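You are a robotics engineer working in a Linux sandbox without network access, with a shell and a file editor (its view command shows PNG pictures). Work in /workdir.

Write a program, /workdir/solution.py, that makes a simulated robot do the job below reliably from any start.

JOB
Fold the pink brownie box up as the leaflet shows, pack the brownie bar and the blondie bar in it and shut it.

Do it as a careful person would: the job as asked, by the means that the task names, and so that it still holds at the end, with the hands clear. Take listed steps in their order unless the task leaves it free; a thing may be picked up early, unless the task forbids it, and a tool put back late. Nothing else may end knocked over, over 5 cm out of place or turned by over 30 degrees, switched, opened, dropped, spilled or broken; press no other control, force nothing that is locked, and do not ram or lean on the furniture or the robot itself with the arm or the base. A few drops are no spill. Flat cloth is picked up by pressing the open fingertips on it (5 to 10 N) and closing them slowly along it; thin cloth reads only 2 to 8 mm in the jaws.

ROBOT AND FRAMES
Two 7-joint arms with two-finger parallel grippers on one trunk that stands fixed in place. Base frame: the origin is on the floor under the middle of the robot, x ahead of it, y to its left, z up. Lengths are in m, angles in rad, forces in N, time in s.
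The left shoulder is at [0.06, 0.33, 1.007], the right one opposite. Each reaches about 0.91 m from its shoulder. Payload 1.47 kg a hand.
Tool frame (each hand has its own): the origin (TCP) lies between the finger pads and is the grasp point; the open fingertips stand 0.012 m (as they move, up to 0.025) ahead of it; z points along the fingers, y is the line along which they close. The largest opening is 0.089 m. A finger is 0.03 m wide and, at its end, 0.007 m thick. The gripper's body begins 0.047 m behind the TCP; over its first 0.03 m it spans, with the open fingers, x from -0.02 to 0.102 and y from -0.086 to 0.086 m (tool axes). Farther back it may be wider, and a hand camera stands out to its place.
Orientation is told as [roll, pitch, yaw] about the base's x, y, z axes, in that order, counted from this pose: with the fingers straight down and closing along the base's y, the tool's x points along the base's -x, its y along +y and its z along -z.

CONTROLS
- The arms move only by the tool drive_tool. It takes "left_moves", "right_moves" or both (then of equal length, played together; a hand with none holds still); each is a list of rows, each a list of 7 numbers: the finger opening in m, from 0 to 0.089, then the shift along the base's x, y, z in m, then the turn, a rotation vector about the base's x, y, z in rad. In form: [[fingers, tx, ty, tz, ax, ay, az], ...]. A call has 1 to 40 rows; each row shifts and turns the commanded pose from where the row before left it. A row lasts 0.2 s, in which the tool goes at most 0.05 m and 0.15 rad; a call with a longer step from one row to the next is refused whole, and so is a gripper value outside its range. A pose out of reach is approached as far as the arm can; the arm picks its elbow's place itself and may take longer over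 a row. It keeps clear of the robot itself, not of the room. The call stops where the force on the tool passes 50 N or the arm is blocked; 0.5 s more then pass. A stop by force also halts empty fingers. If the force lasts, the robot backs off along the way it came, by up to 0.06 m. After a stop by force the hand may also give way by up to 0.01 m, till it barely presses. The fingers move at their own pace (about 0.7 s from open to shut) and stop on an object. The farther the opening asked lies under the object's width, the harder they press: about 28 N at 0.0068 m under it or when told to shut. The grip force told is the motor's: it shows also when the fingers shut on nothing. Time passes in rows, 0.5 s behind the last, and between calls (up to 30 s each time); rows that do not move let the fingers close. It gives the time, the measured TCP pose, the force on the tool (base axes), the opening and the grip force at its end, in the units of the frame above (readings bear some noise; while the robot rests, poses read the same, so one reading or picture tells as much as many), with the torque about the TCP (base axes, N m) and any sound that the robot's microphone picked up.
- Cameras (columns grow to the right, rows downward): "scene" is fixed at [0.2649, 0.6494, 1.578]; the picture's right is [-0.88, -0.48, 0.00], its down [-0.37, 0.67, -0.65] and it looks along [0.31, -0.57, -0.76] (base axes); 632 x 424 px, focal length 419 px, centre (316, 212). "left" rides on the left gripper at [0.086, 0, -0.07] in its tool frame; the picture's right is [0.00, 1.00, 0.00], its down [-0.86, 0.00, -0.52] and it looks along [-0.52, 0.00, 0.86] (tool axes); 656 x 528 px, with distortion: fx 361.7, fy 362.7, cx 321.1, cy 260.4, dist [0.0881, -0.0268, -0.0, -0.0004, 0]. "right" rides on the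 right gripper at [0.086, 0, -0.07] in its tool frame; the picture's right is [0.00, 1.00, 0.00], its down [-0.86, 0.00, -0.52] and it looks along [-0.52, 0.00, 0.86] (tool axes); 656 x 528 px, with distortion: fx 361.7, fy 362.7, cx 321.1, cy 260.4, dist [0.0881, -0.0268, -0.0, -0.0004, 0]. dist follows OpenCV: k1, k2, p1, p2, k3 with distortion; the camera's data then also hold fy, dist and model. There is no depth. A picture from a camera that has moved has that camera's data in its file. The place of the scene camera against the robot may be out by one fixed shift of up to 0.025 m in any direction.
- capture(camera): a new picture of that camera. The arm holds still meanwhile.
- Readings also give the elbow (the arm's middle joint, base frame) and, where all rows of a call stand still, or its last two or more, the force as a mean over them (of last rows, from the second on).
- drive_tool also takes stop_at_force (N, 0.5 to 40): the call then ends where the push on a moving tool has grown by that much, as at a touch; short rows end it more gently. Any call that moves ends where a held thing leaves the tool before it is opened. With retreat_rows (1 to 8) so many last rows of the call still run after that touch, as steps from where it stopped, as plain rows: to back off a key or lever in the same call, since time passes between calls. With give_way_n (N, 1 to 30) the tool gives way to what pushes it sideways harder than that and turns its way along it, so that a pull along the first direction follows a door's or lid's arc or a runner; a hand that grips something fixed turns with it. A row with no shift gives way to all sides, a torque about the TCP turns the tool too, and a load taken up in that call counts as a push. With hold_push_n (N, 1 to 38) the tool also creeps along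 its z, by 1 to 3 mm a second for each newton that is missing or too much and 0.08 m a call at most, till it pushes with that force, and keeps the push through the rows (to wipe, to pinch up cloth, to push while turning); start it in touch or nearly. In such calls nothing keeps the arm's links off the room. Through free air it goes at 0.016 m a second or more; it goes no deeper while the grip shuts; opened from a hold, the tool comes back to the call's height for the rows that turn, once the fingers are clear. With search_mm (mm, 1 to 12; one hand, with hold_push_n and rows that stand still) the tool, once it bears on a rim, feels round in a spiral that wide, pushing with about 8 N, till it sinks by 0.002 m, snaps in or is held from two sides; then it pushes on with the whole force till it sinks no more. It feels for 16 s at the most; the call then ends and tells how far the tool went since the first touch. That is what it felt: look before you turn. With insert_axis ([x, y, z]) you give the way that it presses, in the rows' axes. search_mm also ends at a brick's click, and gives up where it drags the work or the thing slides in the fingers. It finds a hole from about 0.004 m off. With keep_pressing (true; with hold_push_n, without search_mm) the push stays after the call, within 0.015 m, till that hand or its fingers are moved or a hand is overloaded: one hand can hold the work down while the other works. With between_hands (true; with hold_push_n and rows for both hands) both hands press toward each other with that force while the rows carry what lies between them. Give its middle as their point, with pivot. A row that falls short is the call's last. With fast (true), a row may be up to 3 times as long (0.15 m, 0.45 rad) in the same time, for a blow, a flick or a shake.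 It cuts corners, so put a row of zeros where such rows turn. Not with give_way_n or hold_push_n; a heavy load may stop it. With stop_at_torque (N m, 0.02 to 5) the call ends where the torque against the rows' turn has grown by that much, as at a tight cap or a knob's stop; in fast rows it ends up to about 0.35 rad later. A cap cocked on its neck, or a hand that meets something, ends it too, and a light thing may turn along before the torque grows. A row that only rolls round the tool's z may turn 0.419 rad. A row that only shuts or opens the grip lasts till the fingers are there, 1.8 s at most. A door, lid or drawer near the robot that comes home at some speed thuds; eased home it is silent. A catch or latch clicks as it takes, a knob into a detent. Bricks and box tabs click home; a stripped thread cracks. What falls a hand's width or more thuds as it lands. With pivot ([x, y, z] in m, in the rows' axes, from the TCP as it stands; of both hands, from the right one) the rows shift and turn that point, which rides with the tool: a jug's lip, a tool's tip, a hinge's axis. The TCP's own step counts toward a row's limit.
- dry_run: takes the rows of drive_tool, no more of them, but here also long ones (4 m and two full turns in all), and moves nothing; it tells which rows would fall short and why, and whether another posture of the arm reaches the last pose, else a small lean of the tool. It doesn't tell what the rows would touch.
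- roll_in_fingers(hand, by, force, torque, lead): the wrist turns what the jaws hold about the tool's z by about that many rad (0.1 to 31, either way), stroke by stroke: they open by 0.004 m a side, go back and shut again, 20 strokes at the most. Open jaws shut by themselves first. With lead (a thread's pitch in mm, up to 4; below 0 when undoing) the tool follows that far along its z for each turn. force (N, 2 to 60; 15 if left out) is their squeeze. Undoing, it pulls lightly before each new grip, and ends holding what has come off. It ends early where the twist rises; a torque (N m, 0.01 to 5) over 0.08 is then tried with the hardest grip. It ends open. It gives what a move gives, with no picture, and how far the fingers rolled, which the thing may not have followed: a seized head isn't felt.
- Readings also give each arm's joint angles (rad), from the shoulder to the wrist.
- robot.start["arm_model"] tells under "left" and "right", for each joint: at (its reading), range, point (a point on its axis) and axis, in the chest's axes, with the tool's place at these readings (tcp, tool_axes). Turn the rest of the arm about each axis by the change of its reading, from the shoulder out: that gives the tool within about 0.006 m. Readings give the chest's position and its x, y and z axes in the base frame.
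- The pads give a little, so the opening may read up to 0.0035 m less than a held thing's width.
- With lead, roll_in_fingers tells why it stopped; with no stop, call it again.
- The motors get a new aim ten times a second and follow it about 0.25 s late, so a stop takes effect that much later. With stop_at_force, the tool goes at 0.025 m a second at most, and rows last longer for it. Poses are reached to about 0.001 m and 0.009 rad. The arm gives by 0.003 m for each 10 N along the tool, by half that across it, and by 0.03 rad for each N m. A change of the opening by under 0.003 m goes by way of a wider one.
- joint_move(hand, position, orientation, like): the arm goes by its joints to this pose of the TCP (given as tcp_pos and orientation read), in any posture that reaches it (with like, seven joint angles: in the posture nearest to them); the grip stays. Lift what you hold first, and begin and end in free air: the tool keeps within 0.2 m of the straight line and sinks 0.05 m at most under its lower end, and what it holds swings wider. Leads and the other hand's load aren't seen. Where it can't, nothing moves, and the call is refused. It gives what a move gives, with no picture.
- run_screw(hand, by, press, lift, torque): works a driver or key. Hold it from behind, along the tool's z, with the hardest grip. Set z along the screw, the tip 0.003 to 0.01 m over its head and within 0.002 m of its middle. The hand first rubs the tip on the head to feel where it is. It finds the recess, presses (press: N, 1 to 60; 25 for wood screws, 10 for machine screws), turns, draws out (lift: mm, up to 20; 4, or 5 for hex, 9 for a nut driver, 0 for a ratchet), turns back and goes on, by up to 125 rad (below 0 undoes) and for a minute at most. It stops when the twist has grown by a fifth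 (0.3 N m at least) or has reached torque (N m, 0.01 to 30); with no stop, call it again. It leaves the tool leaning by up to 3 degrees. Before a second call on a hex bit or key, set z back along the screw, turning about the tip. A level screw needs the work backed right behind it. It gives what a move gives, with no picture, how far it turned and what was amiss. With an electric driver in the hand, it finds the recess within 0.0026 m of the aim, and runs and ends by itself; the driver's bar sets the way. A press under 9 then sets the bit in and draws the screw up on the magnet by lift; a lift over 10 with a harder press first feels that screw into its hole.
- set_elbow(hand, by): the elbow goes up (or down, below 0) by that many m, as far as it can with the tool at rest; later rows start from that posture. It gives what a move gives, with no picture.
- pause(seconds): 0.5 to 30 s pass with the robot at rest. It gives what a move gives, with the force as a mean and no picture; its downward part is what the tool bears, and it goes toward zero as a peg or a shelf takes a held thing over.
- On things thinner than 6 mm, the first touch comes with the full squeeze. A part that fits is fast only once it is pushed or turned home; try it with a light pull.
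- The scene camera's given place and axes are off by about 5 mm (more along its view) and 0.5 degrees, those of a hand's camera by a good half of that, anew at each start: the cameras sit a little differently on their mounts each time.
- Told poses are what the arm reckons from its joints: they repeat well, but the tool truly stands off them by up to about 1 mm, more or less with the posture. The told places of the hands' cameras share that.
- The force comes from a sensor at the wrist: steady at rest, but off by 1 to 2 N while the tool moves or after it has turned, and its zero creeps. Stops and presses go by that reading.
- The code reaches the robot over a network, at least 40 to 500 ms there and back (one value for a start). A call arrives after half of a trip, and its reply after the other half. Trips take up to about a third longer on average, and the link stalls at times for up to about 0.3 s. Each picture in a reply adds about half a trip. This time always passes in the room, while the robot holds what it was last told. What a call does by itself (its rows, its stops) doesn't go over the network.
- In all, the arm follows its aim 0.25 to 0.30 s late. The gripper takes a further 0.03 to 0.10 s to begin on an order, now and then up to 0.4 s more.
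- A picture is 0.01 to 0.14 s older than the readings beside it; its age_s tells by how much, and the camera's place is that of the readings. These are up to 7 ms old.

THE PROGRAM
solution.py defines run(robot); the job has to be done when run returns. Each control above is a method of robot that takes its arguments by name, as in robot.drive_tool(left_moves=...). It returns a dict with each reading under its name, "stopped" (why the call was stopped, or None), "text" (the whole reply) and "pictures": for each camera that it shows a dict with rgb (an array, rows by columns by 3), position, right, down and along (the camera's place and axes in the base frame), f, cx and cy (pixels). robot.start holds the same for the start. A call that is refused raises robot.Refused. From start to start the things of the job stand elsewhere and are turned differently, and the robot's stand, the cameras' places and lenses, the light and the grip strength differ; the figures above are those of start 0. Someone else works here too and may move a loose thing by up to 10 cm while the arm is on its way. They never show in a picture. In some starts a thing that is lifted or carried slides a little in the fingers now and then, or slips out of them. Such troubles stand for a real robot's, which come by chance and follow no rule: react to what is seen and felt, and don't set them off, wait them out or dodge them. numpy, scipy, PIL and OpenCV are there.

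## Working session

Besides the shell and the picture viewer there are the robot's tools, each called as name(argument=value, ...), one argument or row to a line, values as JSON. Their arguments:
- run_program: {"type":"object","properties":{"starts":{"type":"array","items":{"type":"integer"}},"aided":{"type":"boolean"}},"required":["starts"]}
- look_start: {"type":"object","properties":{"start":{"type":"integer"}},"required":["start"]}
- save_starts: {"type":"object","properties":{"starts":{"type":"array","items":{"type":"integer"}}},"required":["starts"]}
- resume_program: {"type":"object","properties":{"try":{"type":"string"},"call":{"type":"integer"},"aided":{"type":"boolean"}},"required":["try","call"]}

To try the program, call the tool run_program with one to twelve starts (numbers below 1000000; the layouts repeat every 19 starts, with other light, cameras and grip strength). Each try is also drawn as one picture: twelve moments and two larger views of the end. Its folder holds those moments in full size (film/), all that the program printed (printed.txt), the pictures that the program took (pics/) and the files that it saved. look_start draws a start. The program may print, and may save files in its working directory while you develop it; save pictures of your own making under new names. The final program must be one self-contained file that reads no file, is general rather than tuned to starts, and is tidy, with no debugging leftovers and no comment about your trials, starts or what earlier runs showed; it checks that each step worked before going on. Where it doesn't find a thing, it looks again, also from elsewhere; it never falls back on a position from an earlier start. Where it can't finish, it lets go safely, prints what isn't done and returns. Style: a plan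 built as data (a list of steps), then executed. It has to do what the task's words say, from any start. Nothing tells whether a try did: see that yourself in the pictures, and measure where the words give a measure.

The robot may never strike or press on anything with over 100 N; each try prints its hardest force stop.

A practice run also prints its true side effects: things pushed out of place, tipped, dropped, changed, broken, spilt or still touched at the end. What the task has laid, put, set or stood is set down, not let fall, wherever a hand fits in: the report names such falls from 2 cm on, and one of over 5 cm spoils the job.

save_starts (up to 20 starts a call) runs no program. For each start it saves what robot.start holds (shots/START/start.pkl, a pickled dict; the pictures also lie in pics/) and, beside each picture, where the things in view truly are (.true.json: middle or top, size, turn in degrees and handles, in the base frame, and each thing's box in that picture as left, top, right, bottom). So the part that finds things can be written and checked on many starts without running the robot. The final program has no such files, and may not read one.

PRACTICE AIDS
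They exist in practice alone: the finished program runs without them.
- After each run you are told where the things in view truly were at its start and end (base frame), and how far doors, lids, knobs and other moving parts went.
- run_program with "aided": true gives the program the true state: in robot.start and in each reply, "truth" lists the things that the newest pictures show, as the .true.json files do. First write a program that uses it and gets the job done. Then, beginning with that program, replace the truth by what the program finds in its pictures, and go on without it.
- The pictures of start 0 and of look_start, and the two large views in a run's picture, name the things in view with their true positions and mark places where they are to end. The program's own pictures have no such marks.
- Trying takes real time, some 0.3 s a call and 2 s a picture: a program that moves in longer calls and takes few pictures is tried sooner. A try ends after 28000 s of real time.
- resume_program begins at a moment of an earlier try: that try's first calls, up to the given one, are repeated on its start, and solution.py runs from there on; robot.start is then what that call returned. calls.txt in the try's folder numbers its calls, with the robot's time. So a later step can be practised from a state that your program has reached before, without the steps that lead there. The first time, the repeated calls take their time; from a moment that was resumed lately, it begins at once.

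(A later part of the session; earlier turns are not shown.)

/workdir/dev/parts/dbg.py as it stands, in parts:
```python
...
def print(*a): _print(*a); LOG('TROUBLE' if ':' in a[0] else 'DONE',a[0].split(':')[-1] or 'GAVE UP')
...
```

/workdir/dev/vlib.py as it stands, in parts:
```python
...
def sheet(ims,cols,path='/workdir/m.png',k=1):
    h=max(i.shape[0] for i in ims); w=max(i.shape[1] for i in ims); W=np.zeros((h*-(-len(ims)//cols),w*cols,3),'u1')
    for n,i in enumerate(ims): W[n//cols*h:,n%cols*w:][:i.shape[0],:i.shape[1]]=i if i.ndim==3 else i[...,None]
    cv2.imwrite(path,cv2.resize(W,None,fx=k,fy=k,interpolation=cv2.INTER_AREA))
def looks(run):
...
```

```bash
cd /workdir/dev; cat parts/p2_vision.py; cat parts/dbg.py; cat vlib.py
```

```text
# ---------------------------------------------------------------- the things

CARD = 2.8
HALF = CARD / 2
BAR_LENGTH, BAR_WIDTH, BAR_HEIGHT = 100.0, 46.0, 20.0
SLAB = vec(130, 190, 6)
SIDES = {-1: "near", 1: "far"}
ENDS = {-1: "front", 1: "back"}


@dataclass
class Part:
    """A panel of the flat blank. The box's frame is at the middle of its floor, with y toward the lid."""
    parent: str
    hinge: np.ndarray
    outward: np.ndarray
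    outline: list


def blank_parts():
    def mirrored(points):
        return [(-x, y) for x, y in reversed(points)]

    def whole(*half):
        return list(half) + mirrored(half)
    parts = {
        "floor": Part("", 0 * Y, Y, whole((76.3, -81.5), (76.3, 81.5))),
        "front wall": Part("floor", -81.5 * Y, -Y, whole((76.7, -129.4), (76.7, -81.5))),
        "wall top": Part("front wall", -129.4 * Y, -Y, whole((73.7, -136.2), (73.7, -129.4))),
        "inner wall": Part("wall top", -136.2 * Y, -Y, whole((24, -181.8), (27, -184.8), (56.8, -184.8), (59.8, -181.8),
                                                             (70.7, -181.8), (73.7, -136.2))),
        "back wall": Part("floor", 81.5 * Y, Y, whole((75, 81.5), (75, 129.6))),
        "lid": Part("back wall", 129.6 * Y, Y, whole((72, 129.6), (72, 282.8))),
        "flap": Part("lid", 282.3 * Y, Y, whole((67.4, 282.8), (55.2, 322.9))),
    }
    for side, name in SIDES.items():
        placed = list if side > 0 else mirrored
        parts[name + " side"] = Part("floor", 76.3 * side * X, side * X,
                                     placed([(76.3, -78), (124.3, -78), (124.3, 78), (76.3, 78)]))
        parts[name + " front ear"] = Part(name + " side", -78 * Y, -Y,
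                                          placed([(79.5, -137.5), (112.4, -137.5), (122.4, -117.5), (122.4, -78), (79.5, -78)]))
        parts[name + " back ear"] = Part(name + " side", 78 * Y, Y,
                                         placed([(79.5, 78), (122.4, 78), (122.4, 114.2), (112.4, 134.2), (79.5, 134.2)]))
        parts[name + " wing"] = Part("lid", 71.8 * side * X, side * X,
                                     placed([(72, 132.3), (92, 147.3), (104.3, 165), (112, 180.3), (112, 260.8), (72, 276.8)]))
    return parts


class Thing:
    """Flat faces of one colour. The state holds the place (mm), the turn and the hinge angles (degrees)."""

    def __init__(self, name, parts, faces):
        self.name, self.parts = name, parts
        self.state = dict.fromkeys(["x", "y", "z", "yaw", "pitch", "roll", *parts], 0.0)
        self.faces, points, owners = [], [], []
        for part, corners in faces:
            first = len(points)
            for start, end in zip(corners, np.roll(corners, -1, axis=0)):
                points += list(np.linspace(start, end, int(np.linalg.norm(end - start) / 6) + 1, endpoint=False))
            self.faces.append(np.arange(first, len(points)))
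            owners += [list(parts).index(part)] * (len(points) - first)
        self.flat, self.owners = np.array(points), np.array(owners)
        self.following = np.concatenate([np.roll(face, -1) for face in self.faces])

    @property
    def frame(self):
        return Frame(vec(*(self.state[axis] for axis in "xyz")), self.state["yaw"])

    def points(self, **changes):
        """The points round all faces, in the base frame."""
        state = {**self.state, **changes}
        attitude = Rotation.from_euler("xyz", [state["roll"], state["pitch"], state["yaw"]], degrees=True)
        placed = {"": (attitude.as_matrix(), vec(*(state[axis] for axis in "xyz")))}
        for name, part in self.parts.items():
            (rot, shift), hinge = placed[part.parent], part.hinge + HALF * Z
            own = cv2.Rodrigues(np.radians(state[name]) * vec(part.outward[1], -part.outward[0], 0))[0]
            placed[name] = rot @ own, shift + rot @ (hinge - own @ hinge)
        rots, shifts = (np.array(column)[self.owners] for column in zip(*(placed[name] for name in self.parts)))
        return np.einsum("nij,nj->ni", rots, self.flat) + shifts


def layer(outline, height):
    return np.array([(x, y, height) for x, y in outline], float)


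def make_box():
    parts = blank_parts()
    return Thing("box", parts, [(name, face) for name, part in parts.items()
                                for face in (layer(part.outline, CARD), layer(part.outline, 0)[::-1])])


def make_bar(name):
    outline = np.array([(1, -1), (1, 1), (-1, 1), (-1, -1)]) * vec(BAR_LENGTH, BAR_WIDTH) / 2
    top, foot = layer(outline, BAR_HEIGHT / 2), layer(outline, -BAR_HEIGHT / 2)
    faces = [top, foot[::-1]] + [np.array([foot[k - 1], foot[k], top[k], top[k - 1]]) for k in range(4)]
    return Thing(name, {"body": Part("", 0 * Y, Y, list(outline))}, [("body", face) for face in faces])


# ---------------------------------------------------------------- seeing

def ramp(values, low, high):
    return np.clip((values - low) / (high - low), 0, 1)


def sample(image, pixels):
    pixels = np.clip(pixels, -99, 9999).astype(np.float32)
    return cv2.remap(image, pixels[..., 0], pixels[..., 1], cv2.INTER_LINEAR)


def fill(shape, polygons):
    mask = np.zeros(shape, np.float32)
    for polygon in polygons:
        if len(polygon) > 2:
            cv2.fillPoly(mask, [np.round(np.clip(polygon, -2e4, 2e4) * 8).astype(np.int32)], 1.0, shift=3)
    return mask


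@dataclass
class Camera:
    """What is learnt of a camera: how it sits on its mount (mm, degrees) and its colour cast."""
    mount: np.ndarray = field(default_factory=lambda: np.zeros(6))
    white: np.ndarray = None


class View:
    """One picture, with the places of the arms' links that may hide things in it."""
    NEAREST = 15.0
    LINK_RADIUS = 90.0

    def __init__(self, camera, picture, links):
        self.camera, self.links = camera, links
        self.position = vec(*picture["position"]) * 1e3
        self.axes = np.array([picture["right"], picture["down"], picture["along"]], float)
        self.focal = vec(picture["f"], picture.get("fy", picture["f"]))
        self.centre = vec(picture["cx"], picture["cy"])
        self.distortion = vec(*picture.get("dist", (0, 0)))
        rgb = cv2.GaussianBlur(np.asarray(picture["rgb"], np.float32), (0, 0), 0.8)
        if camera.white is None:
            grey = rgb[np.ptp(rgb, axis=2) < 0.25 * rgb.max(axis=2)]
            camera.white = np.median(grey[grey[:, 1] >= np.percentile(grey[:, 1], 60)], axis=0)
        rgb /= camera.white
        self.red, green, blue = cv2.split(rgb / np.float32(np.percentile(rgb[::4, ::4, 0], 85)))
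        self.shape, self.colours = self.red.shape, (self.red, green, blue)
        self.cache = {}

    def project(self, points):
        """The pixels of the points, and the mm that a pixel spans at each."""
        local = (points - self.position) @ self.axes.T - self.camera.mount[:3]
        local = local @ cv2.Rodrigues(np.radians(self.camera.mount[3:]))[0]
        flat = local[..., :2] / np.maximum(local[..., 2:], 1.0)
        square = np.minimum(np.sum(flat ** 2, axis=-1, keepdims=True), 1.7)
        stretch = 1 + square * (self.distortion[0] + square * self.distortion[1])
        return self.centre + self.focal * flat * stretch, local[..., 2] / self.focal[0]

    def maps(self, name):
        """For the thing of that name: a picture in which its edges stand out, and the evidence,
        which is 1 on its colour, -1 where something else is plainly seen and 0 where it may be hidden."""
        if name not in self.cache:
            red, green, blue = self.colours
            total = red + green + blue + 0.02
            magenta, warmth = (red + blue - 2 * green) / total, (red - blue) / total
            plain = ramp(red, 0.35, 0.5)
            if name == "box":
                contrast, like = 2 * red + blue - 3 * green, ramp(magenta, 0.05, 0.1) * ramp(red, 0.28, 0.38)
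            elif name == "blondie":
                contrast, like = green - blue, ramp(warmth, 0.14, 0.22) * ramp(magenta, 0.07, 0.03) * ramp(red, 0.3, 0.5)
            else:
                contrast = -red - 4 * magenta
                like = (ramp((red - green) / total, 0.04, 0.065) * ramp(magenta, 0.11, 0.08)
                        * ramp((green - blue) / total, 0.11, 0.08) * ramp(red, 0.85, 0.7))
            if name != "box":
                like = cv2.morphologyEx(cv2.medianBlur(like, 3), cv2.MORPH_CLOSE, np.ones((7, 7)))
                plain = np.maximum(plain, ramp(magenta, 0.11, 0.13))
            for pixel, scale in zip(*self.project(self.links)):
                if scale * self.focal[0] > self.LINK_RADIUS:
                    cv2.circle(plain, tuple(int(value) for value in pixel), int(self.LINK_RADIUS / scale), 0.0, -1)
            self.cache[name] = contrast, like - (1 - like) * plain
        return self.cache[name]

    def silhouette(self, thing, points):
        """The mask of the thing's faces that look toward the camera, and those faces."""
        pixels, scale = self.project(points)
        turning = np.sum(np.cross(points - self.position, points[thing.following] - self.position)
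                         * (points[np.concatenate([face * 0 + face[0] for face in thing.faces])] - self.position), axis=1)
        faces = [face[scale[face] * self.focal[0] > self.NEAREST] for face in thing.faces if turning[face].sum() < 0]
        return fill(self.shape, [pixels[face] for face in faces]), faces

    def agreement(self, thing, **changes):
        """The evidence that the thing covers in this state, in square mm."""
        scale = (self.position[2] - thing.state["z"]) / max(-self.axes[2, 2], 0.5) / self.focal[0]
        return np.sum(self.silhouette(thing, thing.points(**changes))[0] * self.maps(thing.name)[1]) * scale ** 2

    def edges(self, thing, reach):
        """Seeks the thing's outline within reach (mm). Gives a function for how far the outline is off
        the edges found (mm), their weights, and the number of places where an edge should have been seen."""
        points, (contrast, evidence) = thing.points(), self.maps(thing.name)
        mask, faces = self.silhouette(thing, points)
        pixels, scale = self.project(points)
        chosen = np.concatenate(faces + [[0]])
        along = pixels[thing.following[chosen]] - pixels[chosen]
        middle, scale = pixels[chosen] + along / 2, np.maximum(scale[chosen], 0.05)
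        normal = along[:, ::-1] * (-1, 1) / (np.linalg.norm(along, axis=1, keepdims=True) + 1e-9)

        def across(image, offsets):
            return sample(image, middle[:, None] + offsets[..., None] * normal[:, None])
        beside = np.maximum(2.5, 2.5 / scale)[:, None] * vec(-1, 1, 2)
        outline = np.all(np.abs(across(mask + 1, beside) - (2, 1, 1)) < 0.2, axis=1)
        offsets = np.maximum(0.6, reach / scale / 20)[:, None] * np.arange(-25, 26)
        like, level = np.maximum(across(evidence, offsets), 0), across(contrast, offsets)
        fall = np.maximum(level[:, 4:-6] - level[:, 6:-4], 0)
        offsets, step = offsets[:, 5:-5], like[:, :-10] - like[:, 10:]
        merit = fall * (step > 0.5) * np.maximum(0, 1 - (offsets / (1 + 1.2 * reach / scale[:, None])) ** 2)
        peak = fall ** 2 * (np.abs(np.arange(41) - merit.argmax(axis=1)[:, None]) <= 3) + 1e-12
        found = middle + normal * (np.sum(peak * offsets, axis=1) / peak.sum(axis=1))[:, None]
        hit = outline & (merit.max(axis=1) > 0)
        due = hit | outline & np.all(np.abs(across(evidence, beside * 1.5)) > 0.6, axis=1)

        def misses(now):
            places = self.project((now[chosen[hit]] + now[thing.following[chosen[hit]]]) / 2)[0]
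            return np.sum((places - found[hit]) * normal[hit], axis=1) * scale[hit]
        misses.debug = chosen[hit], found[hit], middle[due & ~hit]
        return misses, 1 / (4 + 2 * scale[hit] ** 2), due.sum()


def fit(thing, views, spreads, reaches, camera=None):
    """Lays the thing's outline on the edges in the views, by changing the parts of its state named in spreads
    and the mount of the camera, if one is given. Gives for each view the number of places where outline and
    edge meet and the number where they should."""
    free = [(thing.state, key, spread) for key, spread in spreads.items()]
    free += [(camera.mount, k, 5 if k < 3 else 0.7) for k in range(6) if camera]
    gone = np.zeros(len(free))
    for reach in reaches:
        finders, weights, due = zip(*(view.edges(thing, reach) for view in views))

        def misses():
            points = thing.points()
            return np.concatenate([finder(points) for finder in finders])
        base, slopes, step = misses(), [], np.zeros(len(free))
        for values, key, spread in free:
            values[key] += 0.01 * spread
            slopes.append((misses() - base) / 0.01)
            values[key] -= 0.01 * spread
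        slopes = np.array(slopes)
        for width in reach * vec(2, 1, 0.7, 0.5, 0.5, 0.5):
            weighted = slopes * np.concatenate(weights) / (1 + ((base + step @ slopes) / width) ** 2) ** 2
            step = -np.linalg.solve(weighted @ slopes.T + np.eye(len(free)), weighted @ base + gone)
        gone += step
        for (values, key, spread), change in zip(free, step):
            values[key] += change * spread
    return np.array([np.sum(np.abs(finder(thing.points())) < 2.5) for finder in finders]), np.array(due)


def ground(centre, span, cell):
    """A level grid round the centre; its columns run along x and its rows along y."""
    steps = np.arange(-(span // cell), span // cell + 1) * cell
    return centre + steps[None, :, None] * X + steps[:, None, None] * Y


def search(thing, views, span, turns, cell=4.0):
    """Tries every place within the span and every one of the turns. Gives the best score,
    which is about 1 for each view with the whole thing in it, and that state."""
    origin, best = thing.frame.origin, (-np.inf, None)
    size = int((np.linalg.norm(thing.points() - origin, axis=1).max() + 30) // cell)
    places = ground(origin, span, cell)
    plane = ground(origin, span + size * cell, cell)
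    floors = [sample(view.maps(thing.name)[1], view.project(plane)[0]) for view in views]
    for by in turns:
        points = thing.points(yaw=thing.state["yaw"] + by)
        score = -0.02 * np.tanh(np.linalg.norm(places - origin, axis=2) / 10 + abs(by) / 3)
        for view, floor in zip(views, floors):
            rays = points - view.position
            cast = view.position + rays * (origin[2] - view.position[2]) / np.minimum(rays[:, 2:], -5)
            inside = fill((2 * size + 1,) * 2, [(cast[face] - origin)[:, :2] / cell + size for face in thing.faces])
            ring = cv2.dilate(inside, np.ones((7, 7))) - inside
            template = 0.6 * inside / (inside.sum() + 1) - 0.4 * ring / (ring.sum() + 1)
            score += cv2.matchTemplate(floor, template.astype(np.float32), cv2.TM_CCORR)
        if score.max() > best[0]:
            x, y, z = places.reshape(-1, 3)[score.argmax()]
            best = score.max(), {"x": x, "y": y, "z": z, "yaw": thing.state["yaw"] + by}
    return best


def find_blank(box, views):
    """Places the flat blank by the view in which its outline fits best, and tells whether it does fit.
    The size at which it appears tells the table's height."""
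    before, trials = box.state, [(0, box.state)]
    for view in views:
        count, _, stats, middles = cv2.connectedComponentsWithStats((view.maps(box.name)[1] > 0.5).astype(np.uint8))
        for height in range(600, 960, 30) if count > 1 else ():
            ray = np.append((middles[1 + stats[1:, cv2.CC_STAT_AREA].argmax()] - view.centre) / view.focal, 1) @ view.axes
            x, y, z = view.position + ray * (height - view.position[2]) / min(ray[2], -0.1)
            box.state = {**before, "x": x, "y": y, "z": z}
            box.state.update(search(box, [view], 200, range(-180, 180, 8), 8.0)[1])
            met, due = map(sum, fit(box, [view], {"x": 50, "y": 50, "z": 50, "yaw": 10}, (25, 15, 8, 4)))
            if met > max(70, 0.75 * due):
                trials.append((4 * met - 3 * due, box.state))
    box.state = max(trials, key=lambda trial: trial[0])[1]
    return len(trials) > 1


def calibrate(box, views, spreads):
    """Learns how a camera sits from its views of the flat blank; with spreads, the blank's place as well."""
    met, due = fit(box, views, spreads, (25, 15, 8, 5, 3, 3), views[0].camera)
    if np.any(met < 0.7 * due):
        raise Trouble("the pictures of the blank do not agree")


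def measure(box, views, part):
    """The angle of the part that agrees best with the views; where they can't tell, the one it is thought to have."""
    return max(range(0, 121, 6), key=lambda angle: sum(view.agreement(box, **{part: angle}) for view in views)
               - 10 * min(abs(angle - box.state[part]), 40))


def track(box, views, *guesses, scope=1):
    """Updates the box's place and measures the parts named in the guesses at their angles, the likeliest first.
    Tells whether the outline then fits the views."""
    before, trials = box.state, []
    for rank, guess in enumerate(guesses or ({},)):
        box.state = {**before, **guess}
        for place in ({}, search(box, views, 140 * scope, range(-24 * scope, 25 * scope, 4))[1]):
            box.state = {**before, **guess, **place}
            fit(box, views, {"x": 4, "y": 4, "yaw": 2}, (8,))
            for part in guess:
                box.state[part] = measure(box, views, part)
            spreads = {part: 6 if part in guess else 3 if box.state[part] > 10 else 0.5 for part in list(box.parts)[1:]}
            met, due = map(sum, fit(box, views, {"x": 3, "y": 3, "yaw": 1.5, **spreads}, (8, 5, 3, 3)))
            trials.append((2 * met - due - 8 * (rank > 0), met > max(45, 0.65 * due), box.state))
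    _, fits, state = max(trials, key=lambda trial: trial[0])
    box.state = state if fits else before
    return fits


def find_bar(bar, views, span):
    """Seeks a bar within the span of where it was thought to be; tells whether it was found."""
    before = dict(bar.state)
    score, state = search(bar, views, span, range(-90, 90, 15))
    bar.state.update(state)
    met, due = map(sum, fit(bar, views, {"x": 10, "y": 10, "yaw": 10}, (8, 5, 3)))
    if score > 0.45 and met > max(22, 0.4 * due):
        return True
    bar.state = before
    return False


def find_table_edge(box, views):
    """The x at which the dark floor gives way to the table."""
    plane = ground(box.frame.origin, 320, 2.0)[40:-40:4, :150]
    seen = np.max([sample(view.red, view.project(plane)[0]) for view in views], axis=0)
    rise = np.mean((seen[:, 4:] - seen[:, :-4]) * (seen[:, :-4] > 0.05) * (np.roll(seen, 3, axis=1)[:, :-4] > 0), axis=0)
    return plane[0, rise.argmax() + 2 if rise.max() > 0.08 else 0, 0]


def find_leaflet(box, views):
    """The least x of the leaflet's pink drawings, as seen against the table."""
    plane, least = ground(box.frame.origin + 280 * X, 280, 2.0), np.inf
    for view in views:
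        blank = cv2.dilate(view.silhouette(box, box.points())[0], np.ones((15, 15)))
        marks = cv2.erode(view.maps(box.name)[1] * (1 - blank) * (view.red > 0.5), np.ones((4, 4)))
        least = np.min(plane[sample(marks, view.project(plane)[0]) > 0.9, 0], initial=least)
    return least


np.set_printoptions(precision=1,suppress=True,linewidth=200)
import sys,pickle
SH={'left side':'LS','right side':'RS','left front ear':'LFE','right front ear':'RFE','left back ear':'LBE','right back ear':'RBE','front wall':'FW','wall top':'WT','inner wall':'IW','back wall':'BW','lid':'LID','left lid wing':'LW','right lid wing':'RW','lid flap':'FL'}
def LOG(*a): print(*a,file=open('log.txt','a'))
def truth(rig): return {t['name']:t for t in rig.reply.get('truth',[])}
def true_frame(rig):
    T=truth(rig); b=T.get('pink brownie box')
    if b is None: return None
    M={'left side':(-76.2,0.4),'right side':(76.2,0.4),'front wall':(0,-81.5),'back wall':(0,81.5)}
    P=[(M[k],T['pink brownie box '+k]['pivot'][:2]) for k in M if 'pink brownie box '+k in T]+[((0,0),b['centre'][:2])]
    a=np.array([complex(*p[0]) for p in P]); c=np.array([complex(*p[1]) for p in P])*1e3
    y=np.degrees(np.angle(np.sum((c-c.mean())*np.conj(a-a.mean())))) if len(P)>2 else b['yaw']
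    y=np.clip(y,b['yaw']-.5,b['yaw']+.5); o=c.mean()-a.mean()*np.exp(1j*np.radians(y))
    return Frame(vec(o.real,o.imag,783.8),float(y))
_seen={}; _job=[]; _calls=[0]; _pics={}
def jobstate(j):
    fl=lambda d:{k:float(v) for k,v in d.items()}
    return dict(box=fl(j.box.state),bars={n:fl(b.state) for n,b in j.bars.items()},cams={n:(c.mount.tolist(),None if c.white is None else c.white.tolist()) for n,c in j.cameras.items()},
      place=j.place and (j.place.origin.tolist(),float(j.place.yaw)),rest={k:(v.item() if hasattr(v,'item') else v) for k,v in vars(j).items() if k not in('rig','box','bars','cameras','place')})
def logstate(rig,hands,tag):
    frame=_job[0].box.frame
    T=truth(rig); o=f"{rig.reply['t']:.0f} #{_calls[0]} {tag} "+' '.join(f"{h[0]}{rig.tip(h,frame)}g{rig.opening(h):.0f} F{rig.force(h,frame).round()}" for h in hands)
    for h in HANDS:
        if h not in hands and rig.arms[h].pose.push.any(): o+=f" {h[0]}F{rig.force(h,frame).round()}"
        if rig.reply[h+'_elbow'][2]<1.02: o+=f" ELBOW{h[0]}{rig.reply[h+'_elbow'][2]}"
    f=true_frame(rig)
    if f and T['pink brownie box']['tilt']>1: o+=f" tilt{T['pink brownie box']['tilt']}"
    if f and 'pink brownie box back wall' not in T and 'pink brownie box lid' in T:
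        t=T['pink brownie box lid']; c=f.into(vec(*t['centre'])*1e3); a=np.radians(t['now'])
        T['pink brownie box back wall']={'now':float(np.degrees(np.arctan2(c[2]-1.4,c[1]-81.5)-np.arctan2(76.5*np.sin(a),48+76.5*np.cos(a))))}
    for k,v in SH.items():
        t=T.get('pink brownie box '+k)
        if t and abs(t['now']-_seen.get(v,0))>1.5: _seen[v]=t['now']; o+=f" {v}={t['now']:.0f}"
    LOG(re.sub(r'\.(?=[ \]])|(?<=[ \[]) +| +(?=\])','',o),*[l[:150] for l in rig.reply['text'].split('\n') if not l.startswith(('t:','stops so','left_','right_','left joints','right joints','chest','truth'))])
    open('joints.txt','a').write(repr({**{k:v for k,v in rig.reply.items() if k not in('text','pictures','arm_model')},'tag':tag,'call':_calls[0],'job':jobstate(_job[0]),'cmd':{h:(a.tcp.tolist(),a.rot.as_rotvec().tolist(),a.pose.tip.tolist(),float(a.pose.gap),a.pose.push.tolist()) for h,a in rig.arms.items()}})+'\n')
_go=Rig.go
def _logged(self,frame,**ways):
    f=sys._getframe(1)
    if f.f_code.co_name=='go': f=f.f_back
    try: _go(self,frame,**ways)
    finally: logstate(self,[h for h in HANDS if h in ways],f.f_code.co_name)
Rig.go=_logged
_views=Job.views
def _saved(self,*names):
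    _pics.clear(); v=_views(self,*names); f=true_frame(self.rig)
    open('looks.txt','a').write(repr(dict(call=_calls[0],tag=sys._getframe(1).f_code.co_name,pics=dict(_pics),q={h:a.joints.tolist() for h,a in self.rig.arms.items()},job=jobstate(self),expected=[{k:float(v) for k,v in g.items()} for g in sys._getframe(1).f_locals.get('guesses',())],
       true=f and [*f.origin.tolist(),f.yaw],angles=dict(_seen),bars={k:t for k,t in truth(self.rig).items() if k.endswith(' bar')}))+'\n'); return v
Job.views=_saved
def poserr():
    j=_job[0]; f=true_frame(j.rig); g=j.box.frame
    return f"at{g.origin}{g.yaw:.1f}"+(f" ERR{f.into(g.origin)}{g.yaw-f.yaw:.1f}" if f else '')
_track=track
_fit=fit; _fits=[]
def fit(*a,**k):
    r=_fit(*a,**k); _fits.append((int(r[0].sum()),int(r[1].sum()))); return r
def track(box,views,*g,**k):
    _fits.clear(); r=_track(box,views,*g,**k); LOG('  SEE',poserr(),{k:round(box.state[k]) for k in (g[0] if g else ())},'' if r else 'NOFIT',_fits[1::2]); return r
_find_bar=find_bar
def find_bar(bar,*a):
    r=_find_bar(bar,*a); t=truth(_job[0].rig).get(bar.name+' bar')
    LOG('  BAR',bar.name,r,bar.frame.origin,round(bar.frame.yaw),t and f"ERR{bar.frame.origin-vec(*t['centre'])*1e3}{(bar.frame.yaw-t['yaw']+90)%180-90:.0f} tilt{t['tilt']}"); return r
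class Counted:
    def __init__(s,r): s._r=r; s.start=dict(r.start); s.Refused=r.Refused
    def __getattr__(s,k):
        def f(**kw):
            _calls[0]+=1
            if k=='capture': _pics[kw['camera']]=_calls[0]
            return getattr(s._r,k)(**kw)
        return f
def make(robot):
    robot=Counted(robot)
    if RESUME: robot.start.setdefault('arm_model',RESUME['arm_model']); _calls[0]=RESUME['call']
    job=Job(robot); _job.append(job)
    if RESUME:
        for h,a in job.rig.arms.items():
            c=RESUME['cmd'][h]; a.tcp=vec(*c[0]); a.rot=Rotation.from_rotvec(c[1]); a.pose=Pose(vec(*c[2]),a.rot,c[3],vec(*c[4]))
        s=RESUME['job']; job.box.state=s['box']; vars(job).update(s['rest']); job.place=s['place'] and Frame(vec(*s['place'][0]),s['place'][1])
        for n in job.bars: job.bars[n].state=s['bars'][n]
        job.cameras.update({n:Camera(vec(*m),np.float32(w)) for n,(m,w) in s['cams'].items()})
    return job
_carry=carry_out
def carry_out(job,step):
    LOG('STEP',PLAN.index(step),step.title); r=_carry(job,step)
    if r and step is PLAN[0]: LOG('  SURVEY',poserr(),'edge',round(job.table_edge),'leaflet',round(min(job.leaflet,9999)),*[c.mount for c in job.cameras.values()])
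    return r
_print=print
def LOG(*a): _print(*a,file=open('log.txt','a'))
def print(*a): _print(*a); LOG('TROUBLE' if ':' in a[0] else 'DONE',a[0].split(':')[-1] or 'GAVE UP')
def play(job,steps):
    for step in steps:
        if not carry_out(job,step): job.let_go(); job.rise(110); print('Not done:',step.title); return
    print('done')
import pickle,json,time,sys,glob
exec(open('/workdir/dev/parts/p1_motion.py').read()+open('/workdir/dev/parts/p2_vision.py').read()+open('/workdir/dev/parts/p3_fold.py').read())
array=np.array; inf=np.inf
np.set_printoptions(precision=1,suppress=True,linewidth=200)
def overlay(v,rgb,things,k=1):
    im=cv2.resize(np.ascontiguousarray(rgb[:,:,::-1]),None,fx=k,fy=k,interpolation=cv2.INTER_CUBIC)
    for t in things:
        P=t.points(); px=(v.project(P)[0]+.5)*k-.5
        for f in v.silhouette(t,P)[1]:
            if len(f)>2: cv2.polylines(im,[(np.clip(px[f],-9999,9999)*8).astype('i4')],True,(255,80,0),1,cv2.LINE_AA,3)
        _,a,b=v.edges(t,3)[0].debug
        for p in a: cv2.circle(im,tuple(((p+.5)*k).astype(int).tolist()),1,(0,255,0),-1)
        for p in b: cv2.circle(im,tuple(((p+.5)*k).astype(int).tolist()),2,(0,0,255),-1)
    return im
def sheet(ims,cols,path='/workdir/m.png',k=1):
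    h=max(i.shape[0] for i in ims); w=max(i.shape[1] for i in ims); W=np.zeros((h*-(-len(ims)//cols),w*cols,3),'u1')
    for n,i in enumerate(ims): W[n//cols*h:,n%cols*w:][:i.shape[0],:i.shape[1]]=i if i.ndim==3 else i[...,None]
    cv2.imwrite(path,cv2.resize(W,None,fx=k,fy=k,interpolation=cv2.INTER_AREA))
def looks(run):
    d=glob.glob(f'/workdir/runs/{run}')[0]; st=pickle.load(open('/workdir/shots/%d/start.pkl'%(int(d.split('start')[-1])%19),'rb'))
    files=[f for f in sorted(glob.glob(d+'/pics/*.png'),key=lambda f:int(f.split('/')[-1].split('_')[0])) if '/000_' not in f]; out=[]
    L=list(map(eval,open(d+'/looks.txt'))); files=files[len(files)-sum(len(l['pics']) for l in L):]
    for l in L:
        A=[Arm(h,st) for h in HANDS]
        for a in A: a.joints=vec(*l['q'][a.name])
        l['links']=np.vstack([a.links() for a in A]); l['files']={c:files.pop(0) for c in l['pics']}; out.append(l)
        assert all(c in f for c,f in l['files'].items())
    return out
def pic(f):
    p=json.load(open(f[:-4]+'.json')); p['rgb']=cv2.imread(f)[:,:,::-1].copy(); return p
def cams(l): return {n:Camera(vec(*m),None if w is None else np.float32(w)) for n,(m,w) in l['job']['cams'].items()}
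```

```bash
cd /workdir/runs/078_start74; cat printed.txt; awk '/STEP 2 /,/STEP 7 /' log.txt | cut -c1-200 | head -70; ls film
```

```text
turn the far front ear in: the far front ear has not stayed folded
turn the far front ear in: the far front ear has not stayed folded
turn the far front ear in: the far front ear has not stayed folded
turn the far front ear in: the far front ear has not stayed folded
Not done: turn the far front ear in
STEP 2 fold the near side up
64 #30 fold_side l[-116.9 22.6 69.5]g30 F[0 1 0]
66 #31 hold r[35.2 -21.9 25.4]g0 F[-0 1 -0]
  SEE at[488.7 160.6 783.9]-8.7 {}  [(145, 150), (145, 150)]
68 #34 hold r[34.3 -22.2 3.1]g0 F[-0 0 24]
70 #35 pry l[-117 22.3 8]g30 F[0 0 0] rF[-0 0 25]
74 #36 stroke l[-85.1 22.9 40.2]g32 F[-11 4 9] r[34.7 -22.2 3.2]g0 F[6 -0 25]
77 #37 stroke l[-115.4 22 24.1]g30 F[0 0 0] r[34.7 -22.1 3.1]g0 F[-0 0 25]
  SEE at[488.9 160.6 783.9]-9.0 {'near side': 26}  [(112, 113), (112, 113)]
90 #41 stroke l[-34.5 21.9 30.3]g30 F[-1 1 4] r[34.5 -22 3.1]g0 F[2 1 24]
92 #42 crease l[-88.4 22.6 75]g30 F[0 1 0] rF[2 0 24]
  SEE at[489.3 161.2 783.9]-9.0 {'near side': 78}  [(117, 119), (117, 119), (118, 120), (118, 120)]
STEP 3 fold the far side up
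97 #45 fold_side l[117.8 22.8 69.3]g30 F[1 1 0] rF[2 1 24]
99 #46 hold r[-35.9 -21.9 25]g0 F[-0 1 0]
  SEE at[489.2 160.7 783.9]-9.0 {}  [(242, 242), (242, 242)]
102 #49 hold r[-36.3 -21.8 3.2]g0 F[-2 -1 25]
103 #50 pry l[117.5 22.5 8.1]g30 F[1 0 0] rF[-1 -1 26]
108 #51 stroke l[86.6 23.6 41]g32 F[12 2 10] r[-37.2 -21.7 3.2]g0 F[-8 1 24]
110 #52 stroke l[116.3 22.4 23.6]g30 F[0 1 0] r[-37.1 -21.8 3]g0 F[-2 -1 25]
  SEE at[488.1 161.6 783.9]-8.4 {'far side': 24}  [(192, 192), (192, 192)]
123 #56 stroke l[36.1 21.7 29.5]g31 F[4 -0 4] r[-36 -22 3]g0 F[-4 0 25]
126 #57 crease l[89 21.8 74.8]g30 F[0 0 0] rF[-4 0 25]
  SEE at[487.9 161.4 783.9]-8.4 {'far side': 78}  [(186, 190), (186, 190), (187, 191), (187, 191)]
STEP 4 turn the far back ear in
132 #60 fold_ear l[111 122.9 69.5]g0 F[0 1 0] rF[-4 0 25]
134 #61 hold r[-0.3 -35.9 24.8]g0 F[-0 1 0]
  SEE at[488.3 161.  783.9]-8.3 {}  [(180, 186), (185, 190)]
136 #64 hold r[-0.3 -35.8 3.3]g0 F[-0 0 14]
144 #65 fold_ear l[53.4 50.7 15.4]g0 F[-0 1 1] rF[0 0 14]
146 #66 fold_ear l[52.5 101.9 70.4]g0 F[1 1 0] rF[1 0 13]
  SEE at[488.9 161.4 783.9]-8.2 {'far back ear': 91}  [(182, 182), (182, 182), (190, 195), (190, 195)]
STEP 5 turn the near back ear in
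150 #69 fold_ear l[-110.2 123 69.4]g0 F[1 1 1] rF[0 0 14]
158 #70 fold_ear l[-52.6 50.7 15.7]g0 F[1 1 0] rF[-0 0 13]
160 #71 fold_ear l[-51.9 102.2 70.3]g0 F[1 0 0] rF[0 1 13]
  SEE at[486.4 161.3 783.9]-8.8 {'near back ear': 90}  [(109, 110), (109, 110), (109, 110), (109, 110)]
STEP 6 turn the far front ear in
164 #74 fold_ear r[109.4 -123.4 69.7]g0 F[-1 1 0]
168 #75 hold l[0.3 35 69.3]g0 F[0 0 0]
  SEE at[487.8 161.  783.9]-8.3 {}  [(196, 198), (196, 198)]
171 #78 hold l[0.8 34.6 5.5]g0 F[-3 -1 27]
179 #79 fold_ear r[52 -52 15.7]g0 F[-0 1 0] lF[-3 2 26]
181 #80 fold_ear r[51 -102.6 71.1]g0 F[-0 1 -0] lF[-2 2 25]
  SEE at[490.6 161.9 783.9]-11.4 {'far front ear': -6}  [(74, 88), (74, 88), (74, 89), (74, 89)]
185 #83 rise l[-3.9 34.1 109.4]g0 F[1 0 0] r[55.1 -100.8 109.4]g0 F[0 1 0]
187 #84 park r[-20.5 -131 170]g60 F[-0 1 -0]
189 #85 park l[1.1 169.9 224.9]g60 F[0 0 0]
  SEE at[485.8 163.4 783.9]-10.3 {'far front ear': -6}  [(284, 341), (284, 341), (282, 342), (282, 342), (282, 340), (282, 340), (283, 342), (283, 342)]
TROUBLE  the far front ear has not stayed folded
193 #88 let_go l[9.5 169.5 224.7]g60 F[0 0 0]
194 #89 let_go r[-17.9 -131.2 169.9]g60 F[-0 1 -0]
196 #90 rise l[9.4 169.6 224.7]g60 F[0 0 0] r[-17.8 -131.2 169.9]g60 F[-1 1 0]
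197 #91 park r[-21 -130.2 169.8]g60 F[0 1 -0]
198 #92 park l[1 170.4 224.3]g60 F[1 0 0]
  SEE at[486.  163.4 783.9]-10.3 {'far front ear': -3}  [(313, 324), (313, 324), (313, 323), (313, 323), (313, 323), (313, 323), (313, 323), (313, 325)]
203 #95 fold_ear r[110.2 -123.6 69.1]g0 F[-0 0 -0]
206 #96 hold l[0.3 35.7 69.2]g0 F[1 0 0]
  SEE at[486.8 163.1 783.9]-10.5 {}  [(201, 206), (201, 206)]
209 #99 hold l[0.5 35.4 5.7]g0 F[-4 0 27]
217 #100 fold_ear r[52.2 -51.3 16.2]g0 F[0 1 -0] lF[-3 -0 27]
219 #101 fold_ear r[52 -102.2 71]g0 F[-0 1 -0] lF[-2 0 27]
  SEE at[486.6 162.3 783.9]-10.2 {'far front ear': -1}  [(89, 97), (89, 97), (98, 105), (98, 105)]
223 #104 rise l[1.2 36.6 109.5]g0 F[1 0 0] r[51.4 -101.3 109.4]g0 F[-0 1 -0]
224 #105 park r[-20.1 -130.5 169.8]g60 F[-1 1 -0]
227 #106 park l[0.9 170.7 224.6]g60 F[1 1 0]
  SEE at[486.1 163.4 783.9]-10.3 {'far front ear': -1}  [(316, 323), (316, 323), (316, 323), (316, 323), (316, 323), (316, 323), (316, 323), (316, 323)]
TROUBLE  the far front ear has not stayed folded
231 #109 let_go l[0.9 169.5 224.8]g60 F[0 0 0]
232 #110 let_go r[-19.1 -131.6 169.8]g60 F[-0 1 -0]
00_0s.png
01_19s.png
02_45s.png
03_58s.png
04_74s.png
05_99s.png
06_132s.png
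07_168s.png
08_203s.png
09_231s.png
10_271s.png
11_311s.png
```

```bash
cd /workdir/runs/078_start74; python3 - <<'E'
from numpy import array,inf
import numpy as np
class Frame:
    def __init__(s,**k): pass
last=None
for l in open('joints.txt'):
    d=eval(l); b=d['job']['box']
    cur=[round(b[k]) for k in ('near side','far side','far back ear','near back ear','far front ear','near front ear')]
    if cur!=last: print(d['call'],d['tag'],cur,round(b['x']),round(b['y']),round(b['yaw'],1)); last=cur
E
```

```text
1 rise [0, 0, 0, 0, 0, 0] 0 0 0.0
41 stroke [26, 0, 0, 0, 0, 0] 489 161 -9.0
45 fold_side [78, 0, 0, 0, 0, 0] 489 161 -9.0
49 hold [77, 0, 0, 0, 0, 0] 489 161 -9.0
56 stroke [77, 24, 0, 0, 0, 0] 488 162 -8.4
60 fold_ear [77, 78, 0, 0, 0, 0] 488 161 -8.4
69 fold_ear [76, 73, 91, 0, 0, 0] 489 161 -8.2
74 fold_ear [75, 71, 92, 90, 0, 0] 486 161 -8.8
78 hold [73, 71, 92, 90, 0, 0] 488 161 -8.3
83 rise [72, 67, 92, 90, -6, 0] 491 162 -11.4
88 let_go [72, 63, 92, 90, -6, 0] 486 163 -10.3
95 fold_ear [72, 53, 92, 90, -3, 0] 486 163 -10.3
99 hold [71, 49, 92, 90, -3, 0] 487 163 -10.5
104 rise [71, 47, 92, 90, -1, 0] 487 162 -10.2
109 let_go [72, 46, 91, 90, -1, 0] 486 163 -10.3
116 fold_ear [72, 46, 91, 89, -1, 0] 486 163 -10.3
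120 hold [72, 45, 91, 89, -1, 0] 487 163 -10.4
141 hold [71, 45, 90, 89, -1, 0] 487 163 -10.5
146 rise [71, 45, 90, 89, 12, 0] 487 162 -10.3
151 let_go [72, 45, 90, 89, -1, 0] 486 163 -10.4
```

```bash
cd /workdir/dev; cat > /tmp/a.py <<'E'
from vlib import *
L=looks('078_start74')
ims=[]
for l in L:
    if l['call'] in (73,77,82,87):
        print(l['call'],l['tag'],l['files'])
        for c,f in l['files'].items():
            ims.append(cv2.putText(cv2.imread(f),f"{l['call']} {c}",(10,30),0,1,(0,0,255),2))
sheet(ims[2:],3,k=0.8)
E
PYTHONPATH=. python3 /tmp/a.py
```

```text
Traceback (most recent call last):
  File "/tmp/a.py", line 1, in <module>
    from vlib import *
  File "/workdir/dev/vlib.py", line 2, in <module>
    exec(open('/workdir/dev/parts/p1_motion.py').read()+open('/workdir/dev/parts/p2_vision.py').read()+open('/workdir/dev/parts/p3_fold.py').read())
    ~~~~^^^^^^^^^^^^^^^^^^^^^^^^^^^^^^^^^^^^^^^^^^^^^^^^^^^^^^^^^^^^^^^^^^^^^^^^^^^^^^^^^^^^^^^^^^^^^^^^^^^^^^^^^^^^^^^^^^^^^^^^^^^^^^^^^^^^^^^^^^^^
  File "<string>", line 3, in <module>
ModuleNotFoundError: No module named 'cv2'
```

View /workdir/m.png

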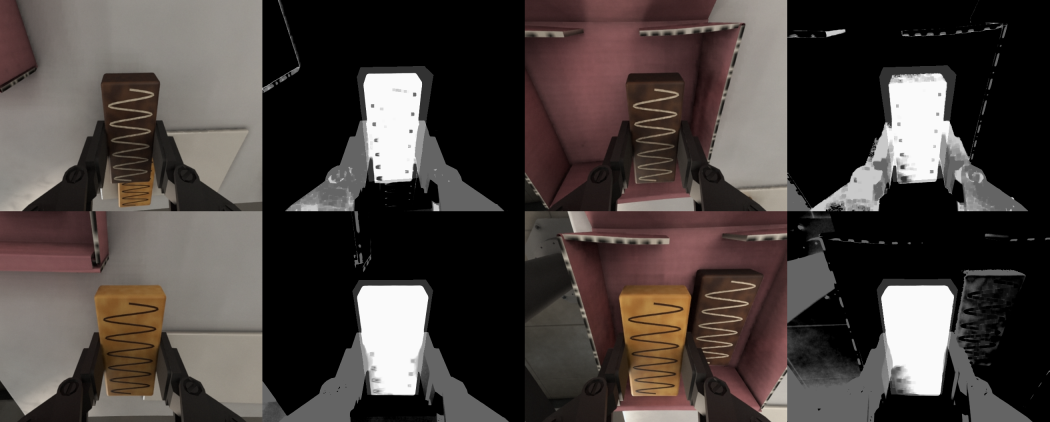

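```bash
cd /workdir/dev; python3 - < /tmp/a.py
```

```text
73 see {'left': '/workdir/runs/078_start74/pics/090_left.png', 'right': '/workdir/runs/078_start74/pics/091_right.png'}
77 see {'left': '/workdir/runs/078_start74/pics/095_left.png', 'right': '/workdir/runs/078_start74/pics/096_right.png'}
82 see {'left': '/workdir/runs/078_start74/pics/101_left.png', 'right': '/workdir/runs/078_start74/pics/102_right.png'}
87 see {'left': '/workdir/runs/078_start74/pics/107_left.png', 'right': '/workdir/runs/078_start74/pics/108_right.png'}
```

View /workdir/m.png

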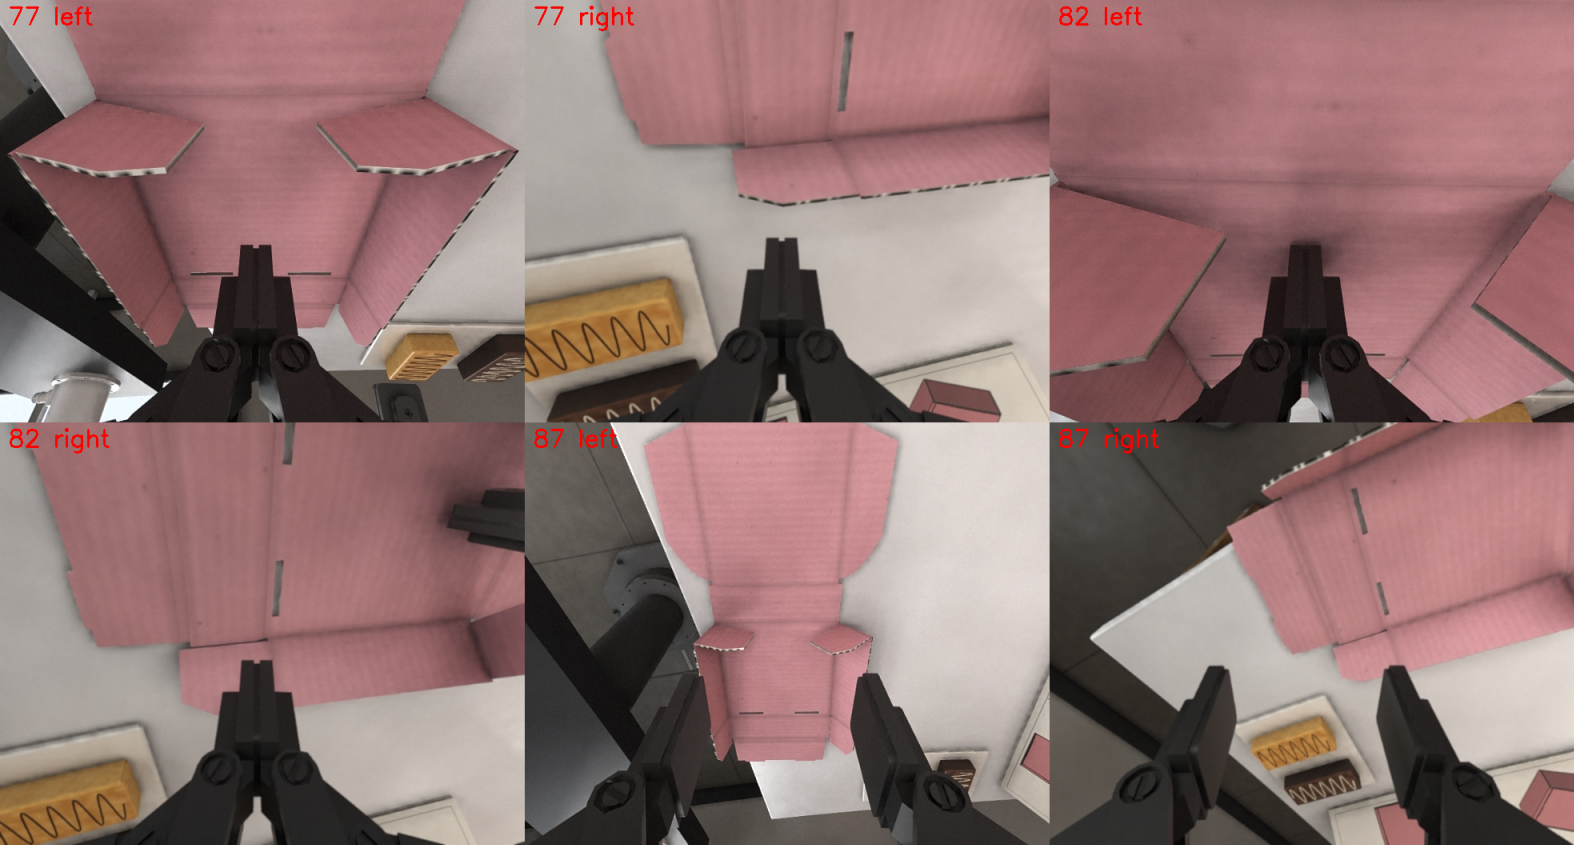

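```bash
cd /workdir/runs; python3 - <<'E'
from numpy import array,inf
import numpy as np,glob
class Frame:
    def __init__(s,**k): pass
for r in sorted(glob.glob('054_*')+glob.glob('062_*')+glob.glob('078_*')):
    try: L=[eval(l) for l in open(r+'/joints.txt')]
    except Exception as e: continue
    o=[]
    def first(tag,n=0):
        x=[d for d in L if d['tag']==tag]
        return x[n] if len(x)>n else None
    for tag,n in (('fold_ear',0),('fold_ear',7),('raise_front',0),('press_ears',0)):
        d=first(tag,n)
        if d:
            b=d['job']['box']; o.append([round(b[k]) for k in ('near side','far side')]+([round(b[k]) for k in ('far back ear','near back ear','far front ear','near front ear','front wall')] if tag=='press_ears' else []))
    d=first('lower_lid')
    if d:
        d=[x for x in L if x['tag']=='get_behind'][-1]; b=d['job']['box']; o.append([round(b[k]) for k in ('near wing','far wing','flap','back wall','lid')])
    print(r,*o,round(L[-1]['t']))
E
```

```text
054_start28 [79, 78] [74, 73] [74, 72] [74, 72, 93, 90, 92, 92, 46] 483
054_start30 [81, 75] [73, 74] [72, 73] [73, 73, 93, 90, 91, 91, 46] 587
054_start39 [76, 79] [73, 72] [72, 71] [72, 69, 89, 90, 92, 91, 45] 491
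054_start40 [78, 77] [74, 72] [73, 73] [74, 72, 93, 90, 92, 91, 45] 508
054_start41 [77, 77] [74, 72] [73, 71] [73, 70, 93, 90, 92, 90, 45] 547
054_start42 [77, 81] [75, 70] [73, 72] [74, 70, 91, 90, 92, 90, 46] 575
054_start44 [77, 80] [74, 71] [75, 71] [74, 70, 93, 90, 92, 90, 46] 502
054_start46 [77, 77] [73, 72] [71, 72] [73, 71, 92, 90, 91, 91, 45] 521
054_start47 [77, 77] [72, 73] [72, 74] [73, 73, 93, 90, 91, 91, 45] 602
054_start48 [78, 79] [73, 72] [72, 72] [72, 70, 92, 90, 92, 92, 45] 523
078_start67 [79, 79] [74, 72] [73, 72] [72, 70, 93, 90, 91, 90, 45] [53, 45, 92, 40, 7] 517
078_start68 [80, 78] [75, 70] [75, 72] [76, 73, 94, 90, 90, 89, 45] [53, 44, 94, 41, 6] 568
078_start69 [77, 78] [75, 72] [73, 71] [72, 69, 92, 90, 92, 90, 46] [54, 46, 91, 40, 6] 538
078_start70 [79, 78] [74, 71] [74, 73] [74, 72, 91, 90, 90, 91, 46] 556
078_start71 [80, 79] [75, 72] [74, 72] [75, 70, 92, 90, 92, 90, 45] [54, 46, 91, 41, 6] 556
078_start72 [79, 78] [73, 73] [72, 74] [72, 73, 94, 90, 91, 91, 45] [55, 47, 94, 39, 8] 499
078_start73 [79, 78] [72, 73] [73, 73] [73, 72, 92, 90, 91, 91, 46] [54, 48, 91, 40, 6] 730
078_start74 [77, 78] [73, 71] 310
078_start75 [78, 77] [73, 75] [73, 75] [74, 74, 92, 90, 90, 92, 45] [55, 49, 93, 40, 7] 538
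078_start85 [79, 79] [73, 71] [73, 73] [73, 73, 92, 90, 91, 92, 46] [52, 46, 91, 40, 6] 525
```

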